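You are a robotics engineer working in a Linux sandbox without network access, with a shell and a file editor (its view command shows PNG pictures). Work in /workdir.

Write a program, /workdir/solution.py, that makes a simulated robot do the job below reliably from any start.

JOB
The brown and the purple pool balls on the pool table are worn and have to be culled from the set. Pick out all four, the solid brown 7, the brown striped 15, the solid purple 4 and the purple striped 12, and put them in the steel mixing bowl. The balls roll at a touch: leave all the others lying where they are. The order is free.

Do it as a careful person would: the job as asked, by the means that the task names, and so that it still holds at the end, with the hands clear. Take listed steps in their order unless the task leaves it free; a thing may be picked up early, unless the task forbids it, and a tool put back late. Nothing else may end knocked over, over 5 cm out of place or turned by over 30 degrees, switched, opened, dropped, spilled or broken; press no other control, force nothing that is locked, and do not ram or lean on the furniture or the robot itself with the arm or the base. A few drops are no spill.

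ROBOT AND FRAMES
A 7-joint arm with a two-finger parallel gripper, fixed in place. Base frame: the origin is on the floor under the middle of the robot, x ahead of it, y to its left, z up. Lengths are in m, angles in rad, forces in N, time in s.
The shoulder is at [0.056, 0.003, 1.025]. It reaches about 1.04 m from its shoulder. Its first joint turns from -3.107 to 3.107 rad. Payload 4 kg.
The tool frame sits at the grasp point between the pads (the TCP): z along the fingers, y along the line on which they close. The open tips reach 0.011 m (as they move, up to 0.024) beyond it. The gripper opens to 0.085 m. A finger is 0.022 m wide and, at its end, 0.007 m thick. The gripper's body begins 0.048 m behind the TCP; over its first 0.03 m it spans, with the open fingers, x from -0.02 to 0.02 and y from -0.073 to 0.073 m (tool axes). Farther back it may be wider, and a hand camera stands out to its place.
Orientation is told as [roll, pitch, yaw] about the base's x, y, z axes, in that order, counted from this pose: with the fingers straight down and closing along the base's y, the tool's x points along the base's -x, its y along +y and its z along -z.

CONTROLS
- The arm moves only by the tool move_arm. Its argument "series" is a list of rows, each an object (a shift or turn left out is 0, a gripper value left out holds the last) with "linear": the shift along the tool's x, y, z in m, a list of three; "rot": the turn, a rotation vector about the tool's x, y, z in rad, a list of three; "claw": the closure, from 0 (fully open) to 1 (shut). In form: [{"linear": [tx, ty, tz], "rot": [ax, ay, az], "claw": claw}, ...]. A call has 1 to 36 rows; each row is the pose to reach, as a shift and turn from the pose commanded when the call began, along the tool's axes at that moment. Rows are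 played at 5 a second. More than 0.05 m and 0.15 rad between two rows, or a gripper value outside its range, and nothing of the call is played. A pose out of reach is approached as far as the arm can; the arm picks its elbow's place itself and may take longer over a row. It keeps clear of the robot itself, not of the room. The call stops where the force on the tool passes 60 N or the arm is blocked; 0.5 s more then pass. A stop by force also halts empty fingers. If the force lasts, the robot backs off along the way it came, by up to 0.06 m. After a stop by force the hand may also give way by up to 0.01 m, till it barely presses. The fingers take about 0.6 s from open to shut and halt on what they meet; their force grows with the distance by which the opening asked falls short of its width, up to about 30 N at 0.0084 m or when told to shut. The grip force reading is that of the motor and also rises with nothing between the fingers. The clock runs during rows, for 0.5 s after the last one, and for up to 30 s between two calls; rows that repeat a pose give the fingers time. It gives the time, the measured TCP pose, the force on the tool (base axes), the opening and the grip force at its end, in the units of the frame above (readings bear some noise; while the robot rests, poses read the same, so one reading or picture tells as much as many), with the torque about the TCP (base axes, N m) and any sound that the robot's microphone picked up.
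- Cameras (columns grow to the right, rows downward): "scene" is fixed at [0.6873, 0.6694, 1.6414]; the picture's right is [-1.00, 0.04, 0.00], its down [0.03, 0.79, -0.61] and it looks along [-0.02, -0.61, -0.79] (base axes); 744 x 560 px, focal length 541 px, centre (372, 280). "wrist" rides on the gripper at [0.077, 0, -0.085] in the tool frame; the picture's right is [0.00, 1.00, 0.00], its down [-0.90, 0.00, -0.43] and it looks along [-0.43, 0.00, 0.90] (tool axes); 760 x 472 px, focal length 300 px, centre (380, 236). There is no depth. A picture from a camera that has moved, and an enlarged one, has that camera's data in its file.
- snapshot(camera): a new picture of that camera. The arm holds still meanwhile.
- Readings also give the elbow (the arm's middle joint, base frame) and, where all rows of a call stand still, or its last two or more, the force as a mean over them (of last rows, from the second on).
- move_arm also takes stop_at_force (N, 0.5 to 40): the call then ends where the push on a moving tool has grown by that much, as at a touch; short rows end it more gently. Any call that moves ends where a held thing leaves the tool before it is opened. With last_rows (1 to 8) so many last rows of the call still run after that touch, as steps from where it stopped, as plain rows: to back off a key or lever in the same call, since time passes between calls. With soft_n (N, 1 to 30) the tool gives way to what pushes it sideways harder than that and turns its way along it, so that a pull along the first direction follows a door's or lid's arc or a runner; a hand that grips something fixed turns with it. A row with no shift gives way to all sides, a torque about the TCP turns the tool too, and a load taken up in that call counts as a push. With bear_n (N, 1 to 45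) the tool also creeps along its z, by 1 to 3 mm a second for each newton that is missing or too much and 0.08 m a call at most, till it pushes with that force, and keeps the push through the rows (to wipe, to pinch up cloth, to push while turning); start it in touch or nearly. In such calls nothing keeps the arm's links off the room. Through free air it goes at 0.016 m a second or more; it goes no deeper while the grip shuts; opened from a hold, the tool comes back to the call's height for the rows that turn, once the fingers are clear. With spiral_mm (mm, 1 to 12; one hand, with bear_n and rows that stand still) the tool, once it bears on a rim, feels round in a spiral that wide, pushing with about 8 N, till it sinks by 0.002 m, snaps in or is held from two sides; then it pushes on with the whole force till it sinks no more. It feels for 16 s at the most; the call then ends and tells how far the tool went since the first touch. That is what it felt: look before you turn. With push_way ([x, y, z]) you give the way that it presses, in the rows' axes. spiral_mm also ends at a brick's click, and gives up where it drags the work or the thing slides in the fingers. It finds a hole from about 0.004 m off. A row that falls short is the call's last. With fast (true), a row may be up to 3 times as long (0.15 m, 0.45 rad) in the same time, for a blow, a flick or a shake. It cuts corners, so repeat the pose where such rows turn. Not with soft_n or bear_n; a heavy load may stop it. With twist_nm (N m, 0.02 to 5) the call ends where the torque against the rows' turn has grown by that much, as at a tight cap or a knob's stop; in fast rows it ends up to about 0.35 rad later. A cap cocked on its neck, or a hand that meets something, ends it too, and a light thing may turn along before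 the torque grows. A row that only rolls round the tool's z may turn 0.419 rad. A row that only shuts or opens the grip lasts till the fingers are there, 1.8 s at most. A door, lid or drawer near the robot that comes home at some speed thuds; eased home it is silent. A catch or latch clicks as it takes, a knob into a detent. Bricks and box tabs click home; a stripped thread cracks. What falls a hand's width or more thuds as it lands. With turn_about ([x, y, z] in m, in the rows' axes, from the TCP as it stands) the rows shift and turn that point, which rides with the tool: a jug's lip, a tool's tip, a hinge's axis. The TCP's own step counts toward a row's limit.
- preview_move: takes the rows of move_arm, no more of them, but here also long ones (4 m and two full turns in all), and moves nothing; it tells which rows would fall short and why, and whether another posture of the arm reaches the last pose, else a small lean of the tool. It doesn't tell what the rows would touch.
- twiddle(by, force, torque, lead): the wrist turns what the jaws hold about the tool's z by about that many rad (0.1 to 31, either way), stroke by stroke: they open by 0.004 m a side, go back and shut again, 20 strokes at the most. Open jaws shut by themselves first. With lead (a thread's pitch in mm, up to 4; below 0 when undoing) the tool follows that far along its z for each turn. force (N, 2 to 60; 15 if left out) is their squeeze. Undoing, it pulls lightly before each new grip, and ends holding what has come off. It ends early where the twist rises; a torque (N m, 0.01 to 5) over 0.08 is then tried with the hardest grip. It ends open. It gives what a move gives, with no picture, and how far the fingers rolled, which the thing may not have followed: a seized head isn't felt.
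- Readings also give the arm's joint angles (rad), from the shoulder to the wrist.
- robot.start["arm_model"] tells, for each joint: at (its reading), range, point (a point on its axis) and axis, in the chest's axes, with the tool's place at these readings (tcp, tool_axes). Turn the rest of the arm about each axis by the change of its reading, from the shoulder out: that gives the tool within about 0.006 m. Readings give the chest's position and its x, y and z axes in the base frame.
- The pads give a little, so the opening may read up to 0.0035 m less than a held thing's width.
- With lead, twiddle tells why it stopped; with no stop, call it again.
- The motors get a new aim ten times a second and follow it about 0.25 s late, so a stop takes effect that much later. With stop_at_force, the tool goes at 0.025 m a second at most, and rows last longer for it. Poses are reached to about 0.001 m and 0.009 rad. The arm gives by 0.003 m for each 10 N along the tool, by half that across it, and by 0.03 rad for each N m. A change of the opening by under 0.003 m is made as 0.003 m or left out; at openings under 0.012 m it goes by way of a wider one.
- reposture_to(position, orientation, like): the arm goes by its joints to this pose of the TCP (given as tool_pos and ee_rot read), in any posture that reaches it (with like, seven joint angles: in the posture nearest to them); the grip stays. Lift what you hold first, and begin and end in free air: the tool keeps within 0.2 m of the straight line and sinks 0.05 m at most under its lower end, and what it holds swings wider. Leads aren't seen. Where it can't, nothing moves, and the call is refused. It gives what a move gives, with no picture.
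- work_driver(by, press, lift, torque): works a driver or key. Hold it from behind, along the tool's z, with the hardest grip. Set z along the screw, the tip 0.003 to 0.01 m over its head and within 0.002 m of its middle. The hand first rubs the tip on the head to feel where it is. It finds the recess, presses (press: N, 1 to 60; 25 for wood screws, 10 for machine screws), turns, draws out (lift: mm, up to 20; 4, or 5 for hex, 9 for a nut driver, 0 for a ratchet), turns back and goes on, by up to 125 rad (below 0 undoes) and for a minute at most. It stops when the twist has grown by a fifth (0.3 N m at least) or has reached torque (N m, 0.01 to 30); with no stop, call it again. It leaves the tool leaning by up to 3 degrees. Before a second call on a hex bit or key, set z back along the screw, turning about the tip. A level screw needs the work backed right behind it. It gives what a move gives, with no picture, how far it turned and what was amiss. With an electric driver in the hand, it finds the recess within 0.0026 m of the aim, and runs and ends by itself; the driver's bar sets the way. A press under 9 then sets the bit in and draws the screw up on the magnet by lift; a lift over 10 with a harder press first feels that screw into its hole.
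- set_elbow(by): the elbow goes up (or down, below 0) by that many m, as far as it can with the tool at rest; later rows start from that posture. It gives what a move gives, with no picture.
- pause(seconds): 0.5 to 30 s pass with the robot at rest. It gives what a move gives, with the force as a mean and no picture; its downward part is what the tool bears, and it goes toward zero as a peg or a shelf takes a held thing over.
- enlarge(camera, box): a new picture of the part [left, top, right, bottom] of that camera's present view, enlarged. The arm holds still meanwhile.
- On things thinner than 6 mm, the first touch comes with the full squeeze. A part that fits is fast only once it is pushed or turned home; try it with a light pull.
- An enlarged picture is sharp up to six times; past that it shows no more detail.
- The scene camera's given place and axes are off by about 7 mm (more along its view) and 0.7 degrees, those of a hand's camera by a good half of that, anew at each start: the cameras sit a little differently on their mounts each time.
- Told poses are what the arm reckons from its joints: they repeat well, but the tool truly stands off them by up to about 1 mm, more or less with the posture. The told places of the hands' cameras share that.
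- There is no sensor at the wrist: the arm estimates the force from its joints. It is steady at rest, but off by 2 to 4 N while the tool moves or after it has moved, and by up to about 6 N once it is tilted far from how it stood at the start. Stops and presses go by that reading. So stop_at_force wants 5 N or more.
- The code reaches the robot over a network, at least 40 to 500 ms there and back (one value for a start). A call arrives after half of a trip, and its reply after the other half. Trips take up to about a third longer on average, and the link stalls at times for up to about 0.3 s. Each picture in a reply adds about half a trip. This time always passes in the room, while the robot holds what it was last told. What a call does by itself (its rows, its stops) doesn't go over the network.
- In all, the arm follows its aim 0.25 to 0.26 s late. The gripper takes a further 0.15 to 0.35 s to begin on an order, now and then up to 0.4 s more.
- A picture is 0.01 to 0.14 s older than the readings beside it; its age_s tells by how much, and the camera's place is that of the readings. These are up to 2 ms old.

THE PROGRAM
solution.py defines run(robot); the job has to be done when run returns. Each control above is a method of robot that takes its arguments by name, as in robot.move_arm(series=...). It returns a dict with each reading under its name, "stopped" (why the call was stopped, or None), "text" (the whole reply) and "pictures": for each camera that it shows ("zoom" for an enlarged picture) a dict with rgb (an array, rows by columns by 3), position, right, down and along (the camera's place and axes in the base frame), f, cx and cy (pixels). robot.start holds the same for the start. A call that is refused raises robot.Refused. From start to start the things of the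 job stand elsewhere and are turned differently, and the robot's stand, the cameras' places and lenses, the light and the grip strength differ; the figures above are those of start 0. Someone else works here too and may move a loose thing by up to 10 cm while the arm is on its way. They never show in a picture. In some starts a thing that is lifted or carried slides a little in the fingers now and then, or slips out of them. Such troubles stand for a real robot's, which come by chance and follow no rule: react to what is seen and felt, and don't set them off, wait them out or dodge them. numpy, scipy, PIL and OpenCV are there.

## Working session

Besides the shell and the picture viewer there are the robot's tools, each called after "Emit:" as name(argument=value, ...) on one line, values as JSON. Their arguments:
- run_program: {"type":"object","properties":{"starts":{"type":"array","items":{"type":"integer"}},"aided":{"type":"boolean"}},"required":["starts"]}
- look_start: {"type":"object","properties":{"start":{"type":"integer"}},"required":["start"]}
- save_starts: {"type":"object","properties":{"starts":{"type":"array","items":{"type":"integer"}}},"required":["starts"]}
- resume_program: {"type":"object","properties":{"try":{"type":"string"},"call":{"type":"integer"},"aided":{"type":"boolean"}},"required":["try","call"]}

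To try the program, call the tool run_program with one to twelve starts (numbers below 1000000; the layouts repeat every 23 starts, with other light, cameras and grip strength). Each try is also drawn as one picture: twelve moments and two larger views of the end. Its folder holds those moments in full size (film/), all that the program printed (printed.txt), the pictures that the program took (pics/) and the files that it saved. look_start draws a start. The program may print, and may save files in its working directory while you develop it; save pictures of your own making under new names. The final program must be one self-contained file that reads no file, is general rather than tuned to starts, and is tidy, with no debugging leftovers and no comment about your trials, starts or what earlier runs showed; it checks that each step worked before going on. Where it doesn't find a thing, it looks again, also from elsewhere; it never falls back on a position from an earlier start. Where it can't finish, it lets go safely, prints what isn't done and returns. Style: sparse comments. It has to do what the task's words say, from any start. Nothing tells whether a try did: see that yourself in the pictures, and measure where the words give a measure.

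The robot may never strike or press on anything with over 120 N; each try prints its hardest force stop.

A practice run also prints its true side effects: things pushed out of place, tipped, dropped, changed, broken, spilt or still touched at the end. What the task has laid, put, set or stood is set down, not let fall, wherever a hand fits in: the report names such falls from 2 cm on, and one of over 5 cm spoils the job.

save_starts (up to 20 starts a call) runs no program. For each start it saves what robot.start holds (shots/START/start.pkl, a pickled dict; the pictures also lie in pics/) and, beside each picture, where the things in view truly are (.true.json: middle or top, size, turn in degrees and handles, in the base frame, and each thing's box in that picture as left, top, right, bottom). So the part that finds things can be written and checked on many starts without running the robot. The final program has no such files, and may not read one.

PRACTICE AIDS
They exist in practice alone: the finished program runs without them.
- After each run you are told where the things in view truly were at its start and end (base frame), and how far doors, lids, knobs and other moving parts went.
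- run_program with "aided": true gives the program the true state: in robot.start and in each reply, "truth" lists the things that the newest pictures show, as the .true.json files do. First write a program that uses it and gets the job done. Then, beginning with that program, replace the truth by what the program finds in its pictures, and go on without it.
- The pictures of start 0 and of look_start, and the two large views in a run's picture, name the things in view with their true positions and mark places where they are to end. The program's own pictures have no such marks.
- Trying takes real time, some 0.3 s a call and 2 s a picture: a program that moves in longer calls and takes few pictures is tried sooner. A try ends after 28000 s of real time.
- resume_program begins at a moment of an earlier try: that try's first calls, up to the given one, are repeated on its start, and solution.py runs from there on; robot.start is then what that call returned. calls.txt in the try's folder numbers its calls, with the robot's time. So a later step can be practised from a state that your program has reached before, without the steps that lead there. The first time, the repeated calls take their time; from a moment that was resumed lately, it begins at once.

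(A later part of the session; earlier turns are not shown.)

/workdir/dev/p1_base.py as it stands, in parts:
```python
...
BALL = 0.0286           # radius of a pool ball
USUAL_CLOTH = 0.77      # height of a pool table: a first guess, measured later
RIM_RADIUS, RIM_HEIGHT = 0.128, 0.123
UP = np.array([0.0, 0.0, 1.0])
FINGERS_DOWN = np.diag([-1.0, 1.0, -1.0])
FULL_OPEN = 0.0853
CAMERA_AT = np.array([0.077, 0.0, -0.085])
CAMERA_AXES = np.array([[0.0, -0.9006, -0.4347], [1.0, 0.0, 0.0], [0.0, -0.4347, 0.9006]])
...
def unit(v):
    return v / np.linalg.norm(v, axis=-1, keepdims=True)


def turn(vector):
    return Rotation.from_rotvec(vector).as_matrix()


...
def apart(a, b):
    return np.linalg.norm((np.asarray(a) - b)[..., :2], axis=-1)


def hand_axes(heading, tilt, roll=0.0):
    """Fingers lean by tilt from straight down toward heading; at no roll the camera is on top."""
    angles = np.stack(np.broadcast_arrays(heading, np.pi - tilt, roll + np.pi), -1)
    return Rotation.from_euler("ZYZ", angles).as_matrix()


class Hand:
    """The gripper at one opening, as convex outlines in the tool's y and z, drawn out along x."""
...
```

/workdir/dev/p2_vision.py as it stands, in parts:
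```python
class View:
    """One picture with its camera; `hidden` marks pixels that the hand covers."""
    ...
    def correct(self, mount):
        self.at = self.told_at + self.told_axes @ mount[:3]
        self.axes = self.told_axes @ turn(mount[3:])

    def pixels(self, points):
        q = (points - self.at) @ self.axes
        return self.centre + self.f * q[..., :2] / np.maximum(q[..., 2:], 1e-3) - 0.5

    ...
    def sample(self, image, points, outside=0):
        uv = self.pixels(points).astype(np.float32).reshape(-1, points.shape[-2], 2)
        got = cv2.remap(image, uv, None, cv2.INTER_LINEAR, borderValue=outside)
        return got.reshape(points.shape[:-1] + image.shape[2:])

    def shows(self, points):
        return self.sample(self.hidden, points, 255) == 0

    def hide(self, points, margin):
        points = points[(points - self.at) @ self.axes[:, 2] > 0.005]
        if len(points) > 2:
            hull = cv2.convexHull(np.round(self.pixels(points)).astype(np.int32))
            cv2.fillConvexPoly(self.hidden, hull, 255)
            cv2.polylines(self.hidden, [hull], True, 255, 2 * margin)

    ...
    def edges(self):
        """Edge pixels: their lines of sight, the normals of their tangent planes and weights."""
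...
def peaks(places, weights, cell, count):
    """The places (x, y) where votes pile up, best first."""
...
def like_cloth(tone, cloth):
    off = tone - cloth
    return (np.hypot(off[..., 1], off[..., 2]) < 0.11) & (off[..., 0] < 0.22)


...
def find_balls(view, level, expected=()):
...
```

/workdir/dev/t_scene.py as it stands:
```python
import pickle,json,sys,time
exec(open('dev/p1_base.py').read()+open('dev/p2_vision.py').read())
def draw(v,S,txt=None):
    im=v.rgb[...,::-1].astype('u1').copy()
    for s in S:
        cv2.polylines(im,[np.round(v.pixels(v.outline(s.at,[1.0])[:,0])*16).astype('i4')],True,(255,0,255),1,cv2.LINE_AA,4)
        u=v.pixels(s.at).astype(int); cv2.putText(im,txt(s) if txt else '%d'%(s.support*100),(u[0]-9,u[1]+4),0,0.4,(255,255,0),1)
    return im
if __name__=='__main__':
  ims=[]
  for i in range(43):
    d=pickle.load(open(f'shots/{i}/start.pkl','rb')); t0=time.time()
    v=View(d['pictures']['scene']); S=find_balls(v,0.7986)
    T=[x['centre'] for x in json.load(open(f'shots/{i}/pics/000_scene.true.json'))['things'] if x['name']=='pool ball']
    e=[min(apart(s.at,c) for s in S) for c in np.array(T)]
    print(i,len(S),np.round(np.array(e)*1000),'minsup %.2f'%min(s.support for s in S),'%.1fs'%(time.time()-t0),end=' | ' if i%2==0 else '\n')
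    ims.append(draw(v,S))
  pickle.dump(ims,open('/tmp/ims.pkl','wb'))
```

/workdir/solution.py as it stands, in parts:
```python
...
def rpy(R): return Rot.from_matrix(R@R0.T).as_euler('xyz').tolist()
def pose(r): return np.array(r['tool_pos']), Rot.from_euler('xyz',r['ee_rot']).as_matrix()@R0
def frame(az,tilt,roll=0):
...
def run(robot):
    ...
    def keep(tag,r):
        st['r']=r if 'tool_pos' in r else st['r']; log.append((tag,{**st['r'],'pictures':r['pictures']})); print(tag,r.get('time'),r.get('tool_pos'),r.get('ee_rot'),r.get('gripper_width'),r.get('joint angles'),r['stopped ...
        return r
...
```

View /tmp/m0.png

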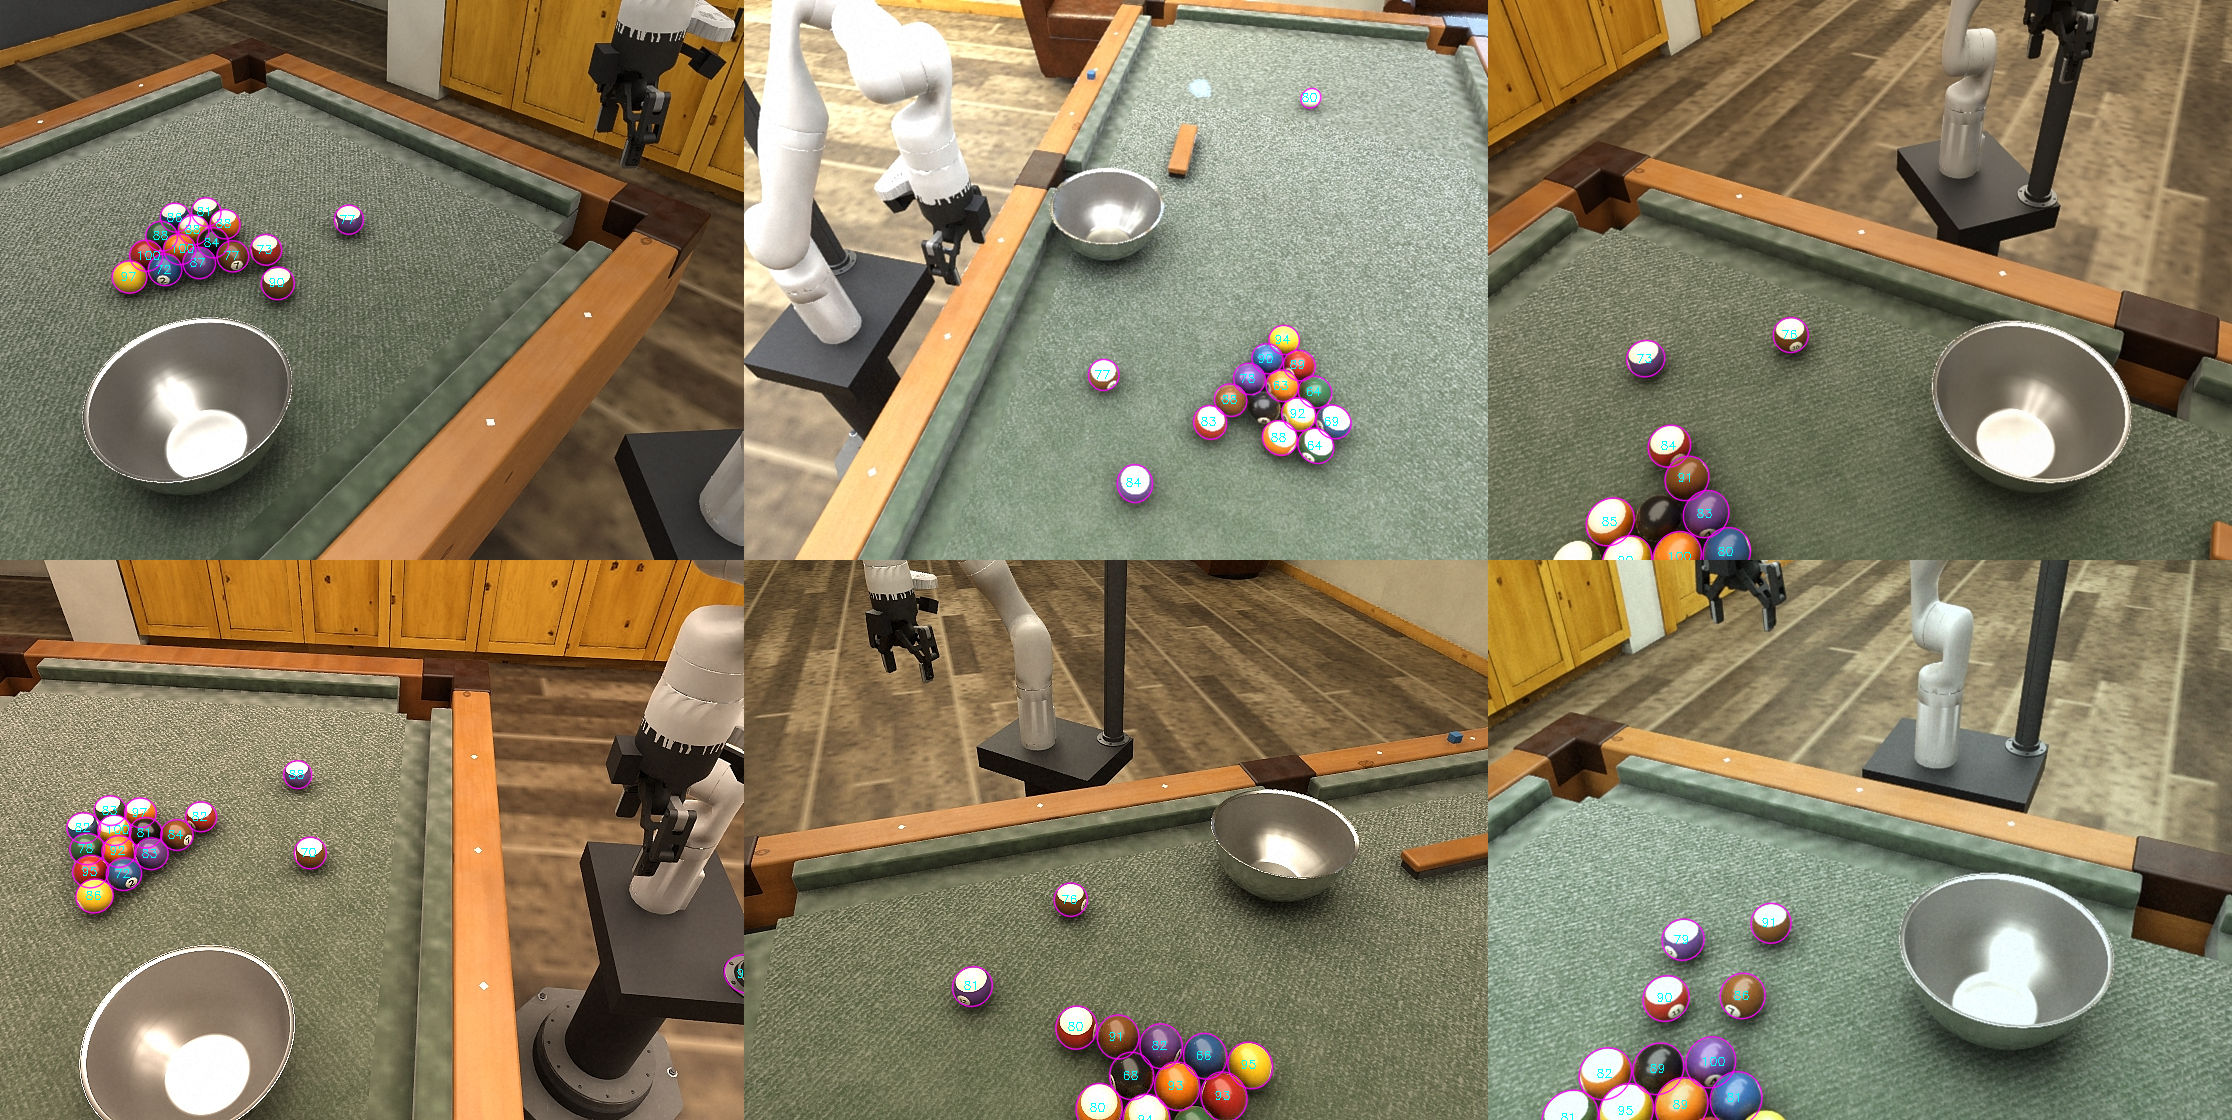

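```bash
cd /workdir; python3 - <<'EOF'
s=open('dev/p2_vision.py').read()
s=s.replace("& (off[..., 0] < 0.22)","& (off[..., 0] < 0.22) & (off[..., 0] > -0.3)")
s+='''
def ring(centre, radii, count=120):
    a = np.linspace(0, 2 * np.pi, count, endpoint=False)[:, None, None]
    return centre + np.asarray(radii)[:, None] * np.concatenate([np.cos(a), np.sin(a), 0 * a], -1)


def fit_rim(view, guess):
    """The middle of the bowl's rim near a guess, and the share of the rim that backs it."""
    centre, radius = np.array(guess, float), RIM_RADIUS
    step = 0.5 * np.linalg.norm(centre - view.at) / view.f
    for width in (0.02, 0.012, 0.008):
        radii = radius + step * np.arange(-round(width / step) - 1, round(width / step) + 2)
        rings = ring(centre, radii)
        free = view.shows(rings).all(1)
        if free.mean() < 0.35:
            return centre, 0.0
        tone = view.sample(view.tone, rings)[free]
        slope = np.linalg.norm(tone[:, 2:] - tone[:, :-2], axis=-1)
        k = slope.argmax(1) + 1
        spots, strong = rings[free][np.arange(len(k)), k], slope.max(1) > 0.04
        if strong.sum() < 25:
            return centre, 0.0
        fit = least_squares(lambda p: np.append(apart(spots[strong, :2], p[:2]) - p[2], 2 * (p[2] - RIM_RADIUS)),
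                            [*centre[:2], radius], loss="cauchy", f_scale=0.003)
        centre[:2], radius = fit.x[:2], fit.x[2]
    along = np.linalg.norm(view.sample(view.tone, ring(centre, [0.85 * radius]))[free, 0, 1:], axis=-1)
    backed = (np.abs(fit.fun[:-1]) < 0.004).sum() / free.sum()
    steel = np.median(along) < 0.4 and abs(radius - RIM_RADIUS) < 0.015
    return centre, backed * min(1.0, free.mean() + 0.35) * steel


def find_bowl(view, level):
    rays, normals, weights = view.edges()
    far = (level - view.at[2]) / rays[:, 2]
    spots, inward = (view.at + far[:, None] * rays)[:, :2], unit(normals[:, :2])
    votes = np.vstack([spots + side * RIM_RADIUS * inward for side in (1, -1)])
    weights = np.tile(weights ** 2 * np.minimum(far, 1.2) * (far > 0), 2)
    fits = [fit_rim(view, [*guess, level]) for guess in peaks(votes, weights, 0.005, 10)]
    return max(fits, key=lambda fit: fit[1], default=(None, 0.0))

'''
open('dev/p2_vision.py','w').write(s)
EOF
cat > dev/p3_arm.py <<'EOF'

class Trouble(Exception):
    pass


class Arm:
    """Moves in base coordinates; `at` and `axes` are measured, `aim` is the pose last commanded."""

    def __init__(self, robot):
        self.robot = robot
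        self.note(robot.start)
        self.aim = self.at, self.axes
        model = robot.start["arm_model"]
        joints = np.array(model["point"]) @ np.array(robot.start["chest axes"]) + robot.start["chest position"]
        self.shoulder = np.array([*joints[0, :2], joints[1, 2]])
        self.hand_length = np.linalg.norm(np.subtract(model["tcp"], model["point"][5]))
        self.reach = 0.728

    def note(self, reply):
        self.at = np.array(reply["tool_pos"])
        self.axes = Rotation.from_euler("xyz", reply["ee_rot"]).as_matrix() @ FINGERS_DOWN
        self.opening = reply["gripper_width"]
        self.force = np.array(reply["contact_force"])
        self.reply = reply

    def heading(self, point):
        return np.arctan2(point[1] - self.shoulder[1], point[0] - self.shoulder[0])

    def wrist(self, at, axes):
        return at - self.hand_length * axes[..., 2]

    def overreach(self, at, axes):
        return np.linalg.norm(self.wrist(at, axes) - self.shoulder, axis=-1) - self.reach

    def posture(self, at, axes):
        """Go to a pose by the joints, with the elbow up."""
        angles = Rotation.from_matrix(axes @ FINGERS_DOWN).as_euler("xyz")
        like = [-float(self.heading(at)), 0.4, 0, 1.2, 0, 1.0, 0]
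        self.note(self.robot.reposture_to(position=at.tolist(), orientation=angles.tolist(), like=like))
        self.aim = self.at, self.axes

    def move(self, *poses, speed=0.2, opening=None, settle=1, **options):
        """Go through the poses in straight lines; returns why it stopped early, or None."""
        steps, (at, axes) = [], self.aim
        for to, to_axes in poses:
            spin = Rotation.from_matrix(axes.T @ to_axes).as_rotvec()
            count = int(max(np.linalg.norm(to - at) / (0.2 * speed), np.linalg.norm(spin) / 0.12)) + 1
            steps += [(at + (to - at) * k / count, axes @ turn(spin * k / count)) for k in range(1, count + 1)]
            at, axes = to, to_axes
        steps += [(at, axes)] * settle
        grip = {} if opening is None else {"claw": float(np.clip(1 - opening / FULL_OPEN, 0, 1))}
        for first in range(0, len(steps), 36):
            at, axes = self.aim
            chunk = steps[first:first + 36]
            rows = [{"linear": ((p - at) @ axes).tolist(),
                     "rot": Rotation.from_matrix(axes.T @ r).as_rotvec().tolist(), **grip} for p, r in chunk]
            reply = self.robot.move_arm(series=rows, **options)
            self.note(reply)
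            self.aim = chunk[-1]
            astray = (np.linalg.norm(self.at - self.aim[0]) > 0.005
                      or Rotation.from_matrix(self.axes.T @ self.aim[1]).magnitude() > 0.03)
            if reply["stopped"] or astray:
                self.aim = self.at, self.axes
                return reply["stopped"] or "fell short"
        return None

    def sight(self, target, distance, heading, tilt, roll=0.0):
        """A pose within reach that has the target in the clear part of the wrist picture."""
        ahead = CAMERA_AXES @ unit(np.array([0, -0.1, 1]))
        for lean in np.arange(tilt, 1.3, 0.05):
            axes = hand_axes(heading, lean, roll)
            at = target - axes @ (CAMERA_AT + distance * ahead)
            if self.overreach(at, axes) < -0.01:
                break
        return at, axes

EOF
cat > dev/explore2.py <<'EOF'
import pickle
def run(robot):
    arm=Arm(robot); log=[]
    v=View(robot.start['pictures']['scene'])
    S=[s for s in find_balls(v,USUAL_CLOTH+BALL) if s.support>0.62 and 0.45<apart(s.at,arm.shoulder)<1.2]
    P=np.array([s.at for s in S]); c=np.median(P,0)
    bowl,q=find_bowl(v,USUAL_CLOTH+RIM_HEIGHT); print('bowl',bowl,q)
    h=arm.heading(c); c=c-0.05*np.array([np.cos(h),np.sin(h),0])
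    def snap(tag):
        r=robot.snapshot(camera='wrist'); log.append((tag,dict(arm.reply),r))
        print(tag,arm.at,arm.reply['joint angles'],arm.reply['elbow'],(arm.at-arm.aim[0]).round(4),arm.reply['stopped'])
    mid=0.65*c+0.35*np.array([*bowl[:2],c[2]]); mid-=0.07*np.array([np.cos(h),np.sin(h),0])
    arm.posture(*arm.sight(mid,0.52,arm.heading(mid),0.6)); snap('over')
    for tag,d,dh,t,ro in (('a',0.36,0,0.3,1.4),('b',0.30,0,0.6,0),('c',0.36,0,0.3,-1.4),('d',0.32,0.5,0.9,0),('e',0.26,0,1.15,0),('f',0.2,0.3,0.85,-0.6)):
        arm.move(arm.sight(c,d,h+dh,t,ro)); snap(tag)
    arm.move((arm.aim[0]+0.15*UP-0.05*arm.aim[1][:,2],arm.aim[1]),arm.sight(bowl,0.27,arm.heading(bowl),0.35)); snap('bowl')
    pickle.dump((robot.start,log),open('log.pkl','wb'))
EOF
cat dev/p1_base.py dev/p2_vision.py dev/p3_arm.py dev/explore2.py > solution.py
cat > /tmp/a.py <<'EOF'
exec(open('dev/t_scene.py').read().split("if __name__")[0])
for i in range(43):
    d=pickle.load(open(f'shots/{i}/start.pkl','rb')); v=View(d['pictures']['scene'])
    T=[x['top'] for c in ('scene','wrist') for x in json.load(open(f'shots/{i}/pics/000_{c}.true.json'))['things'] if 'top' in x]
    b,q=find_bowl(v,0.893); print(i,round(q,2),round(1000*apart(b,T[0])) if T else b.round(3),end=' | ')
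EOF
python3 /tmp/a.py
```

```text
0 0.85 21 | 1 0.89 8 | 2 0.94 17 | 3 0.98 1 | 4 0.75 23 | 5 0.97 14 | 6 0.87 11 | 7 0.98 16 | 8 0.85 7 | 9 0.8 8 | 10 0.89 3 | 11 0.77 14 | 12 0.76 12 | 13 0.83 15 | 14 0.74 9 | 15 0.8 11 | 16 0.95 11 | 17 0.81 [0.704 0.282 0.893] | 18 0.78 4 | 19 0.72 10 | 20 0.82 [0.697 0.337 0.893] | 21 0.96 9 | 22 0.95 7 | 23 0.82 14 | 24 0.85 10 | 25 0.88 6 | 26 0.73 11 | 27 0.86 8 | 28 0.92 17 | 29 0.96 14 | 30 0.95 17 | 31 0.97 18 | 32 0.91 7 | 33 0.91 21 | 34 0.9 2 | 35 0.88 7 | 36 0.89 [0.355 0.725 0.893] | 37 0.86 29 | 38 0.86 2 | 39 0.88 16 | 40 0.73 6 | 41 0.94 9 | 42 0.91 4 | 
```

Emit:
run_program(starts=[3,4,8,13,15,17,28,36], aided=true)

```text
start 3: the program ran to its end; ended at 32 s after 16 calls; force stops 0; side effects: none; picture: runs/006_start3/film.png
truly, at the start (base frame, m): pool ball middle [0.69, -0.428, 0.799], turned -128.0 degrees; mixing bowl top [0.772, -0.123, 0.774], turned -179.0 degrees; pool ball middle [0.562, -0.611, 0.799], turned -71.0 degrees; pool ball middle [0.778, -0.507, 0.799], turned 22.0 degrees; pool ball middle [0.837, -0.491, 0.799], turned -95.0 degrees
truly, at the end (base frame, m): pool ball middle [0.69, -0.428, 0.799], turned -128.0 degrees; mixing bowl top [0.772, -0.123, 0.774], turned -179.0 degrees; pool ball middle [0.562, -0.611, 0.799], turned -71.0 degrees; pool ball middle [0.778, -0.507, 0.799], turned 22.0 degrees; pool ball middle [0.837, -0.491, 0.799], turned -95.0 degrees; steel mixing bowl middle [0.772, -0.123, 0.832], turned -179.0 degrees
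bowl [ 0.77095475 -0.12246436  0.893     ] 0.975
over [ 0.6067 -0.2705  1.1892] [-0.113, 0.304, 0.52, 1.241, -0.246, 1.042, 0.169] [0.188, -0.021, 1.4252] [0. 0. 0.] None
a [ 0.6838 -0.483   1.024 ] [-0.466, 0.923, 0.693, 0.691, -0.681, 1.162, -1.093] [0.359, -0.1581, 1.275] [-0.0011 -0.0001 -0.0006] None
b [ 0.7296 -0.4597  0.9741] [-0.429, 0.916, 0.466, 0.869, -0.504, 0.836, 0.241] [0.3619, -0.1451, 1.2791] [-0.0015 -0.0007 -0.0016] None
c [ 0.7358 -0.4077  1.0239] [-0.459, 0.888, 0.236, 0.672, -0.183, 1.094, 1.408] [0.351, -0.1501, 1.289] [-0.0008 -0.0004 -0.0007] None
d [ 0.6561 -0.495   0.9579] [-1.021, 0.859, -0.188, 1.229, -0.939, 0.616, 1.508] [0.2209, -0.2739, 1.301] [-0.0013 -0.0001 -0.0004] None
e [ 0.6886 -0.4313  0.8743] [-1.248, 1.414, -1.257, 1.717, -0.405, -0.949, 1.452] [0.183, -0.396, 1.0959] [-0.0008 -0.0009 -0.0004] None
f [ 0.7247 -0.4903  0.862 ] [-0.834, 1.018, -0.155, 1.182, -0.934, 0.297, 1.918] [0.296, -0.268, 1.247] [-0.0009 -0.0002  0.0007] None
bowl [ 0.7283 -0.1154  1.056 ] [0.063, 0.681, 0.536, 0.967, -0.4, 1.22, 0.209] [0.3271, 0.0109, 1.35] [-0.0001 -0.0003 -0.0008] None

start 4: the program ran to its end; ended at 38 s after 16 calls; force stops 0; side effects: none; picture: runs/006_start4/film.png
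truly, at the start (base frame, m): pool ball middle [0.668, -0.013, 0.799], turned -129.0 degrees; mixing bowl top [0.578, 0.365, 0.774], turned 9.0 degrees; pool ball middle [0.771, -0.199, 0.799], turned -15.0 degrees; pool ball middle [0.908, -0.009, 0.799], turned 67.0 degrees; pool ball middle [0.939, 0.044, 0.799], turned -50.0 degrees
truly, at the end (base frame, m): pool ball middle [0.668, -0.013, 0.799], turned -129.0 degrees; mixing bowl top [0.578, 0.365, 0.774], turned 9.0 degrees; pool ball middle [0.771, -0.199, 0.799], turned -15.0 degrees; pool ball middle [0.908, -0.009, 0.799], turned 67.0 degrees; pool ball middle [0.939, 0.044, 0.799], turned -50.0 degrees; steel mixing bowl middle [0.578, 0.365, 0.832], turned 9.0 degrees
bowl [0.59184642 0.34706131 0.893     ] 0.75
over [0.6159 0.0944 1.1891] [0.031, 0.183, -0.168, 1.375, 0.047, 0.983, -0.035] [0.136, -0.0031, 1.439] [0. 0. 0.] None
a [ 0.8509 -0.0512  1.0294] [-0.051, 0.974, 0.134, 0.443, -0.159, 1.283, -1.292] [0.408, -0.0231, 1.2608] [-0.0005 -0.0002 -0.0006] None
b [ 0.8643 -0.0054  0.9749] [-0.045, 0.878, -0.094, 0.897, 0.103, 0.773, -0.045] [0.383, -0.02, 1.2939] [-0.0007 -0.0001 -0.0008] None
c [0.8516 0.0404 1.0286] [0.0, 0.995, -0.316, 0.433, 0.333, 1.292, 1.26] [0.4118, -0.005, 1.2561] [-0.0004 -0.0002 -0.0014] None
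d [ 0.8231 -0.0768  0.9585] [-0.674, 0.949, -0.716, 1.251, -0.218, 0.442, 1.061] [0.3211, -0.2181, 1.2729] [-0.0008 -0.0006  0.0002] None
e [ 0.8132 -0.006   0.8737] [-0.422, 1.051, -0.661, 1.758, -0.26, -0.759, 0.73] [0.3881, -0.1552, 1.2369] [-0.0012 -0.001  -0.001 ] None
f [ 0.8765 -0.0347  0.8601] [-0.421, 1.07, -0.543, 1.206, 0.126, 0.188, 1.105] [0.393, -0.156, 1.2299] [-0.0013 -0.0006 -0.0012] None
bowl [0.5537 0.323  1.0564] [0.408, 0.452, -0.271, 1.316, 0.155, 1.047, -0.105] [0.229, 0.0671, 1.4039] [-0.002  -0.0005 -0.0004] None

start 8: the program ran to its end; ended at 37 s after 16 calls; force stops 0; side effects: none; picture: runs/006_start8/film.png
truly, at the start (base frame, m): pool ball middle [0.623, -0.113, 0.799], turned -63.0 degrees; mixing bowl top [0.569, 0.147, 0.774], turned -42.0 degrees; pool ball middle [0.809, -0.266, 0.799], turned -101.0 degrees; pool ball middle [0.908, -0.109, 0.799], turned 67.0 degrees; pool ball middle [0.939, -0.056, 0.799], turned -50.0 degrees; steel mixing bowl middle [0.569, 0.147, 0.832], turned -42.0 degrees
truly, at the end (base frame, m): pool ball middle [0.623, -0.113, 0.799], turned -63.0 degrees; mixing bowl top [0.569, 0.147, 0.774], turned -42.0 degrees; pool ball middle [0.809, -0.266, 0.799], turned -101.0 degrees; pool ball middle [0.908, -0.109, 0.799], turned 67.0 degrees; pool ball middle [0.939, -0.056, 0.799], turned -50.0 degrees; steel mixing bowl middle [0.569, 0.147, 0.832], turned -42.0 degrees
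bowl [0.56244249 0.14357454 0.893     ] 0.85
over [ 0.5674 -0.0108  1.189 ] [-0.059, 0.044, -0.037, 1.529, 0.002, 0.967, 0.003] [0.0781, -0.0059, 1.4451] [0. 0. 0.] None
a [ 0.8018 -0.1476  1.0336] [-0.162, 0.874, 0.168, 0.62, -0.182, 1.26, -1.265] [0.378, -0.0579, 1.2942] [ 0.     -0.0005 -0.0013] None
b [ 0.8095 -0.1026  0.9753] [-0.19, 0.749, -0.105, 1.159, 0.119, 0.639, -0.073] [0.34, -0.0601, 1.333] [ 0.     -0.0006 -0.0004] None
c [ 0.8137 -0.0569  1.0342] [-0.175, 0.897, -0.387, 0.62, 0.372, 1.264, 1.208] [0.3811, -0.0631, 1.289] [-0.0004 -0.0005 -0.0007] None
d [ 0.7593 -0.1682  0.9576] [-0.923, 0.901, -0.812, 1.445, -0.197, 0.349, 1.077] [0.251, -0.265, 1.2898] [-0.0004 -0.0011 -0.0007] None
e [ 0.7589 -0.0951  0.874 ] [-0.588, 1.023, -0.689, 1.927, -0.246, -0.892, 0.702] [0.3529, -0.203, 1.2481] [-0.0004  0.     -0.0007] None
f [ 0.8186 -0.1325  0.8613] [-0.616, 0.995, -0.569, 1.426, 0.164, 0.054, 1.068] [0.3428, -0.208, 1.257] [ 0.0001 -0.0003  0.    ] None
bowl [0.5208 0.1321 1.057 ] [-0.051, 0.197, -0.396, 1.682, 0.113, 0.93, -0.103] [0.139, -0.0099, 1.4381] [-0.0001  0.0004  0.0002] None

start 13: the program ran to its end; ended at 37 s after 16 calls; force stops 0; side effects: none; picture: runs/006_start13/film.png
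truly, at the start (base frame, m): pool ball middle [0.589, 0.434, 0.799], turned 3.0 degrees; mixing bowl top [0.331, 0.726, 0.774], turned -37.0 degrees; pool ball middle [0.821, 0.403, 0.799], turned -81.0 degrees; pool ball middle [0.79, 0.636, 0.799], turned 112.0 degrees; pool ball middle [0.774, 0.695, 0.799], turned -5.0 degrees
truly, at the end (base frame, m): pool ball middle [0.589, 0.434, 0.799], turned 3.0 degrees; mixing bowl top [0.331, 0.726, 0.774], turned -37.0 degrees; pool ball middle [0.821, 0.403, 0.799], turned -81.0 degrees; pool ball middle [0.79, 0.636, 0.799], turned 112.0 degrees; pool ball middle [0.774, 0.695, 0.799], turned -5.0 degrees; steel mixing bowl middle [0.331, 0.726, 0.832], turned -37.0 degrees
bowl [0.3390975  0.73864268 0.893     ] 0.8333333333333334
over [0.4796 0.5179 1.1884] [0.386, 0.661, -1.199, 0.981, 0.876, 1.276, -0.428] [0.2989, 0.0869, 1.36] [0. 0. 0.] None
a [0.7041 0.519  1.0121] [0.452, 1.038, -0.845, 0.639, 0.82, 1.047, -1.613] [0.3872, 0.151, 1.243] [ 0.0001 -0.0005  0.0001] None
b [0.7018 0.5781 0.9713] [0.534, 1.155, -0.939, 0.574, 1.016, 0.988, -0.302] [0.3941, 0.1881, 1.1991] [ 0.0003 -0.0008  0.0004] None
c [0.643  0.5873 1.0126] [0.564, 1.087, -1.056, 0.627, 1.114, 1.134, 0.995] [0.377, 0.1899, 1.225] [ 0.0004 -0.0001  0.0006] None
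d [0.7261 0.5039 0.9586] [0.08, 1.276, -1.293, 0.895, 0.803, 0.709, 0.476] [0.46, 0.022, 1.1529] [ 0.0006 -0.0007  0.0003] None
e [0.6706 0.5502 0.8755] [0.838, 0.995, 0.185, 1.513, 0.127, -0.511, -0.253] [0.3009, 0.2591, 1.2531] [ 0.0002 -0.0006  0.0008] None
f [0.7374 0.5713 0.8614] [0.281, 1.377, -1.148, 0.815, 1.119, 0.564, 0.625] [0.458, 0.106, 1.1109] [ 0.0006 -0.0008  0.0001] None
bowl [0.325  0.6985 1.0575] [1.051, 1.011, -0.967, 0.419, 0.887, 1.52, -0.192] [0.2431, 0.303, 1.253] [0.0012 0.0002 0.0007] None

start 15: the program ran to its end; ended at 31 s after 16 calls; force stops 0; side effects: none; picture: runs/006_start15/film.png
truly, at the start (base frame, m): pool ball middle [0.397, -0.586, 0.799], turned 140.0 degrees; mixing bowl top [0.692, -0.261, 0.774], turned -49.0 degrees; pool ball middle [0.378, -0.749, 0.799], turned 28.0 degrees; pool ball middle [0.565, -0.79, 0.799], turned 22.0 degrees; pool ball middle [0.625, -0.774, 0.799], turned -95.0 degrees
truly, at the end (base frame, m): pool ball middle [0.397, -0.586, 0.799], turned 140.0 degrees; mixing bowl top [0.692, -0.261, 0.774], turned -49.0 degrees; pool ball middle [0.378, -0.749, 0.799], turned 28.0 degrees; pool ball middle [0.565, -0.79, 0.799], turned 22.0 degrees; pool ball middle [0.625, -0.774, 0.799], turned -95.0 degrees; steel mixing bowl middle [0.692, -0.261, 0.832], turned -49.0 degrees; table brush middle [0.955, -0.106, 0.791], turned -135.0 degrees
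bowl [ 0.70026557 -0.25337594  0.893     ] 0.8
over [ 0.4969 -0.4251  1.1884] [-0.145, 0.375, 0.99, 1.253, -0.496, 1.098, 0.328] [0.216, -0.0308, 1.4141] [0. 0. 0.] None
a [ 0.4986 -0.6851  1.0193] [-0.761, 1.021, 1.021, 0.641, -1.026, 1.211, -1.019] [0.316, -0.255, 1.24] [ 0.0007 -0.      0.0007] None
b [ 0.5565 -0.6865  0.9763] [-0.728, 1.08, 0.88, 0.623, -0.911, 1.044, 0.293] [0.3341, -0.254, 1.2191] [0.0005 0.0008 0.0006] None
c [ 0.5722 -0.632   1.018 ] [-0.675, 0.976, 0.756, 0.637, -0.696, 1.121, 1.573] [0.3289, -0.2251, 1.2571] [ 0.0001 -0.0005 -0.0006] None
d [ 0.4741 -0.6962  0.9587] [-1.068, 0.946, 0.428, 1.073, -1.374, 0.922, 1.559] [0.22, -0.3027, 1.2691] [-0.0004 -0.0001  0.0004] None
e [ 0.527  -0.6461  0.875 ] [-0.59, 1.038, 0.6, 1.627, -2.834, 0.651, 2.421] [0.3589, -0.2079, 1.236] [0.0006 0.0002 0.0003] None
f [ 0.5406 -0.7146  0.8613] [-0.859, 1.136, 0.602, 1.012, -1.532, 0.702, 1.97] [0.3049, -0.2939, 1.199] [0.0003 0.0001 0.    ] None
bowl [ 0.6585 -0.2367  1.0571] [0.124, 0.721, 1.1, 1.133, -0.784, 1.306, 0.461] [0.341, 0.0259, 1.337] [-0.0016  0.0008  0.0003] None

start 17: the program ran to its end; ended at 37 s after 16 calls; force stops 0; side effects: none; picture: runs/006_start17/film.png
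truly, at the start (base frame, m): pool ball middle [0.702, -0.052, 0.799], turned -167.0 degrees; pool ball middle [0.779, -0.152, 0.799], turned -98.0 degrees; pool ball middle [0.836, -0.022, 0.799], turned -90.0 degrees; pool ball middle [0.939, -0.006, 0.799], turned -50.0 degrees
truly, at the end (base frame, m): pool ball middle [0.702, -0.052, 0.799], turned -167.0 degrees; mixing bowl top [0.705, 0.283, 0.774], turned -63.0 degrees; pool ball middle [0.779, -0.152, 0.799], turned -98.0 degrees; pool ball middle [0.836, -0.022, 0.799], turned -90.0 degrees; pool ball middle [0.939, -0.006, 0.799], turned -50.0 degrees; steel mixing bowl middle [0.705, 0.283, 0.832], turned -63.0 degrees
bowl [0.70360265 0.28179836 0.893     ] 0.8083333333333333
over [0.6296 0.0677 1.1888] [-0.023, 0.208, -0.178, 1.346, 0.058, 0.99, -0.044] [0.145, -0.007, 1.437] [0. 0. 0.] None
a [ 0.8253 -0.0663  1.0345] [-0.061, 0.929, 0.154, 0.503, -0.162, 1.321, -1.288] [0.3971, -0.026, 1.2759] [ 0.0001  0.0011 -0.0004] None
b [ 0.8273 -0.0212  0.9756] [-0.077, 0.777, -0.103, 1.103, 0.126, 0.667, -0.073] [0.353, -0.0279, 1.3249] [-0.0007  0.0005 -0.0001] None
c [0.8273 0.0242 1.034 ] [-0.042, 0.951, -0.37, 0.494, 0.365, 1.33, 1.244] [0.4009, -0.0198, 1.2711] [-0.0005  0.0001 -0.0009] None
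d [ 0.7855 -0.0917  0.9585] [-0.778, 0.909, -0.78, 1.389, -0.199, 0.386, 1.068] [0.289, -0.236, 1.2871] [0.0001 0.     0.0002] None
e [ 0.7765 -0.0198  0.8742] [-0.478, 1.028, -0.688, 1.887, -0.244, -0.855, 0.714] [0.3752, -0.171, 1.2451] [-0.0009  0.0005 -0.0005] None
f [ 0.8396 -0.0506  0.8607] [-0.494, 1.012, -0.565, 1.368, 0.154, 0.103, 1.084] [0.3699, -0.174, 1.2509] [-0.0005  0.0002 -0.0006] None
bowl [0.6627 0.2648 1.0562] [0.312, 0.616, -0.206, 1.037, 0.15, 1.15, -0.082] [0.2922, 0.069, 1.369] [-0.0013  0.0003 -0.0006] None

start 28: the program ran to its end; ended at 36 s after 16 calls; force stops 0; side effects: none; picture: runs/006_start28/film.png
truly, at the start (base frame, m): pool ball middle [0.7, 0.013, 0.799], turned -70.0 degrees; mixing bowl top [0.775, 0.421, 0.774], turned 77.0 degrees; pool ball middle [0.765, -0.21, 0.799], turned -165.0 degrees; pool ball middle [0.958, -0.009, 0.799], turned 67.0 degrees; pool ball middle [0.989, 0.044, 0.799], turned -50.0 degrees
truly, at the end (base frame, m): pool ball middle [0.7, 0.013, 0.799], turned -70.0 degrees; mixing bowl top [0.775, 0.421, 0.774], turned 77.0 degrees; pool ball middle [0.958, -0.009, 0.799], turned 67.0 degrees; pool ball middle [0.989, 0.044, 0.799], turned -50.0 degrees; steel mixing bowl middle [0.775, 0.421, 0.832], turned 77.0 degrees; table brush middle [0.75, 0.75, 0.791], turned -90.0 degrees
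bowl [0.77929369 0.43726132 0.893     ] 0.9230769230769231
over [0.7115 0.1299 1.1887] [0.066, 0.449, -0.236, 1.007, 0.147, 1.098, -0.073] [0.2411, 0.007, 1.4049] [0. 0. 0.] None
a [ 0.8737 -0.0381  1.0205] [-0.035, 0.934, 0.105, 0.607, -0.147, 1.056, -1.288] [0.398, -0.0171, 1.2739] [-0.0007 -0.0002  0.0019] None
b [0.9088 0.0079 0.9751] [-0.014, 1.031, -0.086, 0.576, 0.093, 0.937, -0.035] [0.4211, -0.0102, 1.241] [-0.001  -0.0003 -0.0006] None
c [0.8727 0.0532 1.018 ] [0.002, 0.956, -0.284, 0.597, 0.318, 1.066, 1.225] [0.403, -0.005, 1.2687] [-0.0008 -0.0005 -0.0006] None
d [ 0.8684 -0.0641  0.9586] [-0.564, 1.018, -0.653, 1.054, -0.215, 0.529, 1.025] [0.357, -0.196, 1.2491] [-0.0015 -0.0007  0.0003] None
e [0.858  0.0081 0.8745] [-0.33, 1.068, -0.59, 1.592, -0.309, -0.648, 0.723] [0.405, -0.125, 1.2301] [-0.0012  0.0004 -0.0002] None
f [ 0.9225 -0.0207  0.8616] [-0.344, 1.154, -0.525, 0.979, 0.108, 0.309, 1.119] [0.419, -0.1348, 1.1981] [-0.0005 -0.0003  0.0003] None
bowl [0.7302 0.4061 1.0534] [0.517, 0.942, -0.134, 0.445, 0.126, 1.304, -0.033] [0.358, 0.1629, 1.273] [ 0.0016 -0.0004  0.0018] None

start 36: the program ran to its end; ended at 34 s after 16 calls; force stops 0; side effects: none; picture: runs/006_start36/film.png
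truly, at the start (base frame, m): pool ball middle [0.589, 0.434, 0.799], turned 3.0 degrees; pool ball middle [0.821, 0.403, 0.799], turned -81.0 degrees; pool ball middle [0.79, 0.636, 0.799], turned 112.0 degrees; pool ball middle [0.774, 0.695, 0.799], turned -5.0 degrees
truly, at the end (base frame, m): pool ball middle [0.589, 0.434, 0.799], turned 3.0 degrees; mixing bowl top [0.331, 0.726, 0.774], turned -37.0 degrees; pool ball middle [0.821, 0.403, 0.799], turned -81.0 degrees; pool ball middle [0.79, 0.636, 0.799], turned 112.0 degrees; pool ball middle [0.774, 0.695, 0.799], turned -5.0 degrees; steel mixing bowl middle [0.331, 0.726, 0.832], turned -37.0 degrees
bowl [0.35470008 0.72475701 0.893     ] 0.8916666666666667
over [0.4814 0.5171 1.1891] [0.389, 0.66, -1.189, 0.976, 0.871, 1.278, -0.424] [0.298, 0.087, 1.3609] [0. 0. 0.] None
a [0.701  0.5227 1.0111] [0.457, 1.035, -0.831, 0.642, 0.803, 1.04, -1.609] [0.3859, 0.152, 1.2431] [ 0.0007 -0.001  -0.0009] None
b [0.6977 0.5822 0.9705] [0.545, 1.155, -0.927, 0.571, 1.004, 0.99, -0.309] [0.3921, 0.1921, 1.1991] [ 0.0004 -0.0009 -0.0004] None
c [0.6386 0.5906 1.0124] [0.567, 1.082, -1.047, 0.637, 1.112, 1.129, 0.986] [0.3761, 0.1911, 1.2271] [ 0.0001 -0.0007  0.0004] None
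d [0.7226 0.508  0.9585] [0.084, 1.276, -1.288, 0.897, 0.787, 0.705, 0.485] [0.46, 0.024, 1.1529] [ 0.0007 -0.0011  0.0002] None
e [0.667  0.5545 0.8746] [0.843, 0.997, 0.183, 1.515, 0.12, -0.517, -0.246] [0.2993, 0.2612, 1.2519] [ 0.0006 -0.0003 -0.0001] None
f [0.7333 0.5756 0.8605] [0.286, 1.375, -1.14, 0.822, 1.117, 0.553, 0.62] [0.457, 0.1081, 1.1119] [ 0.0006 -0.001  -0.0008] None
bowl [0.3387 0.6846 1.0564] [0.99, 0.99, -0.988, 0.501, 0.887, 1.496, -0.232] [0.258, 0.2871, 1.2601] [ 0.0003 -0.0002 -0.0004] None
```

```bash
cd /workdir; cat > dev/t_wrist.py <<'EOF'
exec(open('dev/t_scene.py').read().split("if __name__")[0])
np.set_printoptions(precision=1,suppress=True,linewidth=200)
def wview(rep,pic,mount=np.zeros(6)):
    v=View(pic); v.correct(mount); T=np.array(rep['tool_pos']); R=Rotation.from_euler('xyz',rep['ee_rot']).as_matrix()@FINGERS_DOWN
    for s in Hand(rep['gripper_width']).solids[:12]: v.hide(T+s@R.T,14)
    return v
def adjust(obs,P):
    V=[s.view for k,s in obs]; K=np.array([k for k,s in obs])
    A=np.array([v.told_at for v in V]); X=np.array([v.told_axes for v in V]); B=np.array([s.bearing for k,s in obs])
    W=np.array([s.support*s.visible/(0.0004+0.5*s.pixel) for k,s in obs])
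    def res(p):
        pts=np.column_stack([p[7:].reshape(-1,2),np.full(len(P),p[6])])[K]
        r=np.cross(pts-A-X@p[:3],np.einsum('nij,nj->ni',X@turn(p[3:6]),B))
        return np.concatenate([(r*W[:,None]).ravel(),p[:3]/0.006,p[3:6]/0.012])
    o=least_squares(res,np.r_[np.zeros(6),P[0][2],np.array(P)[:,:2].ravel()],loss='cauchy',x_scale=0.01)
    return o.x[:6],o.x[6],o.x[7:].reshape(-1,2),(o.fun[:-6].reshape(-1,3)/W[:,None])
if __name__=='__main__':
  ims=[];cols=[]
  for i in (3,4,8,13,15,17,28,36):
    st,log=pickle.load(open(f'runs/006_start{i}/log.pkl','rb'))
    T={tuple(x['centre']) for t,rep,r in log for x in r['truth'] if x['name']=='pool ball'}
    mount=np.zeros(6); level=0.7986
    for it in range(2):
        P=[];obs=[];cnt=[]
        for t,rep,r in log[:7]:
            v=wview(rep,r['pictures']['wrist'],mount); S=find_balls(v,level); cnt.append(len(S))
            if it: ims.append(draw(v,S))
            for s in S:
                d=[apart(s.at,p) for p in P]
                if not d or min(d)>0.028: P.append(s.at); k=len(P)-1
                else: k=int(np.argmin(d))
                obs.append((k,s))
        mount,level,xy,res=adjust(obs,P)
    e=np.array([xy[np.argmin(apart(xy,c[:2]))]-c[:2] for c in T])*1000
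    print(i,cnt,len(P),'mount',mount*1000,'level %.4f'%level,'rms %.2f'%(1000*np.sqrt((res**2).sum(1).mean())),'err mean',e.mean(0),'sd',e.std(0),len(T),'inset px %.2f'%np.mean([(BALL-s.radius)/s.pixel for k,s in obs]))
    print('     per view',[ (np.mean([s.at[:2]-xy[k] for k,s in obs if s.view is v],0)*1000).round(1).tolist() for v in dict.fromkeys(s.view for k,s in obs)])
    tb=[x['top'] for t,rep,r in log for x in r['truth'] if 'top' in x][0]
    for j in (0,7):
        v=wview(log[j][1],log[j][2]['pictures']['wrist'],mount); b,q=find_bowl(v,level-BALL+RIM_HEIGHT); print('     bowl',(b-tb)[:2]*1000,round(q,2),end='')
    print()
    cols+=[(i,k,xy[k],s.rgb,s.tone,s.cloth) for k,s in obs]
  pickle.dump(ims,open('/tmp/ims.pkl','wb')); pickle.dump(cols,open('/tmp/cols.pkl','wb'))
EOF
python3 dev/t_wrist.py
```

```text
3 [14, 13, 13, 14, 12, 14, 12] 15 mount [-3.3 -1.2  9.4  4.7  1.  -1.4] level 0.7992 rms 0.42 err mean [ 1.6 -0.7] sd [0.6 0.4] 15 inset px 0.49
     per view [[-0.2, 0.3], [-0.4, 0.2], [-0.2, -0.0], [-0.1, 0.3], [-0.9, 0.5], [-1.1, 0.6], [-1.1, 0.8]]
     bowl [ 1.1 -5.5] 0.9     bowl [-1.3 -4.1] 0.78
4 [15, 15, 13, 15, 13, 12, 11] 15 mount [ 3.9  1.6  2.  -2.6 -9.1 -3.2] level 0.7978 rms 0.56 err mean [ 2.6 -1.1] sd [0.5 0.3] 15 inset px 0.45
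     per view [[0.1, -0.1], [-0.1, -0.1], [0.0, 0.0], [0.1, -0.2], [-0.9, -0.1], [0.1, 0.2], [-0.0, 0.1]]
     bowl [ 0.6 -6.4] 0.65     bowl [ 2.6 -0.9] 0.74
8 [15, 14, 14, 15, 12, 14, 10] 16 mount [ 0.6 -2.8  5.6  2.7 -0.4  1.7] level 0.7984 rms 0.56 err mean [2.1 2.4] sd [0.6 0.6] 15 inset px 0.50
     per view [[0.0, -0.3], [-0.0, 0.5], [0.1, -0.1], [-0.3, 0.3], [-0.8, -0.3], [-0.4, -0.4], [-1.0, -0.2]]
     bowl [ 2.1 -1.3] 0.88     bowl [-3.4 -0.9] 0.7
13 [13, 13, 14, 14, 12, 14, 10] 15 mount [-0.2 -1.4 -3.8 -2.4  0.   3.5] level 0.7982 rms 0.40 err mean [ 1.5 -0.4] sd [0.3 0.5] 15 inset px 0.44
     per view [[0.1, -0.0], [0.2, 0.3], [0.1, 0.1], [0.1, 0.1], [-0.0, 0.3], [0.1, -0.1], [0.2, 0.1]]
     bowl [ 7.7 -1.9] 0.79     bowl [6.6 3. ] 0.8
15 [12, 14, 13, 14, 12, 12, 12] 15 mount [-3.  -2.1  1.8 -2.5 -7.2 -4.5] level 0.7961 rms 1.99 err mean [ 1.7 -1.5] sd [0.4 0.3] 15 inset px 0.43
     per view [[0.6, -2.0], [0.0, -0.3], [-0.4, -0.3], [-0.1, -0.7], [0.6, 0.8], [-0.8, 1.9], [0.2, 0.1]]
     bowl [ 1.  -0.7] 0.98     bowl [2.1 3.8] 0.77
17 [16, 15, 13, 15, 14, 13, 13] 16 mount [-5.1 -0.7 -1.9  1.7  3.4 -0.9] level 0.7982 rms 0.35 err mean [-1.8 -0.2] sd [0.5 0.2] 15 inset px 0.44
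     per view [[0.1, 0.1], [-0.0, -0.1], [0.2, 0.1], [0.1, -0.2], [-0.0, 0.1], [0.3, 0.1], [0.2, -0.0]]
     bowl [-1.  -4.5] 0.84     bowl [-6.5 -0.4] 0.78
28 [13, 13, 12, 14, 12, 13, 12] 15 mount [ 7.2 -1.  -1.3 -3.6  1.8  6.4] level 0.7982 rms 0.37 err mean [-0.3 -1.7] sd [0.5 0.2] 15 inset px 0.42
     per view [[0.3, -0.3], [0.3, 0.0], [0.1, -0.1], [0.3, -0.1], [-0.0, 0.2], [0.1, -0.1], [0.2, 0.1]]
     bowl [ 0.6 -0.8] 0.88     bowl [0.  3.9] 0.77
36 [14, 14, 14, 14, 12, 13, 11] 15 mount [ 1.7  3.8  9.6 -3.5 -1.1 -1.9] level 0.7982 rms 0.36 err mean [0.5 0.6] sd [0.4 0.5] 15 inset px 0.48
     per view [[-0.3, 0.1], [-0.2, -0.2], [-0.4, -0.2], [-0.5, -0.1], [-0.4, -0.9], [-0.7, -0.7], [-0.8, -0.5]]
     bowl [ 5.6 -1.7] 0.87     bowl [0.4 0.7] 0.75
```

```bash
cd /workdir; cat > /tmp/a.py <<'EOF'
exec(open('dev/t_wrist.py').read().split("if __name__=='__main__':\n  ims=[];cols")[0])
M={3:[-3.3,-1.2,9.4,4.7,1.,-1.4],4:[3.9,1.6,2.,-2.6,-9.1,-3.2],17:[-5.1,-0.7,-1.9,1.7,3.4,-0.9],28:[7.2,-1.,-1.3,-3.6,1.8,6.4]}
rows=[]
for i,m in M.items():
    st,log=pickle.load(open(f'runs/006_start{i}/log.pkl','rb')); t,rep,r=log[2]
    v=wview(rep,r['pictures']['wrist'],np.array(m)/1000)
    T=np.array(rep['tool_pos']); R=Rotation.from_euler('xyz',rep['ee_rot']).as_matrix()@FINGERS_DOWN
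    print(R.T@(v.told_at-T)*1000,(R.T@v.told_axes*1000).round(0).tolist(),v.f,rep['gripper_width'])
    im=v.rgb[...,::-1]; im=(255*(im/255)**0.6).astype('u1'); k=3
    im=cv2.resize(im,None,fx=k,fy=k,interpolation=cv2.INTER_CUBIC)
    for sd in (1,-1):
        C=np.array([(x,sd*y,z) for x in (-11,11) for y in (42.65,49.15) for z in (11,-26.5)])/1000
        U=((v.pixels(T+C@R.T)+0.5)*k-0.5).round().astype(int)
        for a in range(8):
            for b in (1,2,4):
                if not a&b: cv2.line(im,tuple(U[a]),tuple(U[a|b]),(0,0,255),1)
    rows.append(np.hstack([im[250*k:450*k,160*k:310*k],im[250*k:450*k,450*k:600*k]]))
cv2.imwrite('/tmp/m0.png',np.vstack([np.hstack(rows[:2]),np.hstack(rows[2:])]))
EOF
python3 /tmp/a.py
```

```text
[ 78.4  -1.2 -84.8] [[-1.0, -904.0, -427.0], [1000.0, 0.0, -2.0], [2.0, -427.0, 904.0]] 299.5 0.0853
[ 77.4  -0.2 -82.7] [[0.0, -902.0, -432.0], [1000.0, -0.0, 0.0], [-0.0, -432.0, 902.0]] 299.5 0.0851
[ 75.5   0.6 -83.8] [[-0.0, -902.0, -432.0], [1000.0, 1.0, -2.0], [2.0, -432.0, 902.0]] 299.5 0.0851
[ 75.4   0.6 -84.2] [[0.0, -903.0, -429.0], [1000.0, -0.0, 2.0], [-2.0, -429.0, 903.0]] 299.5 0.0851
```

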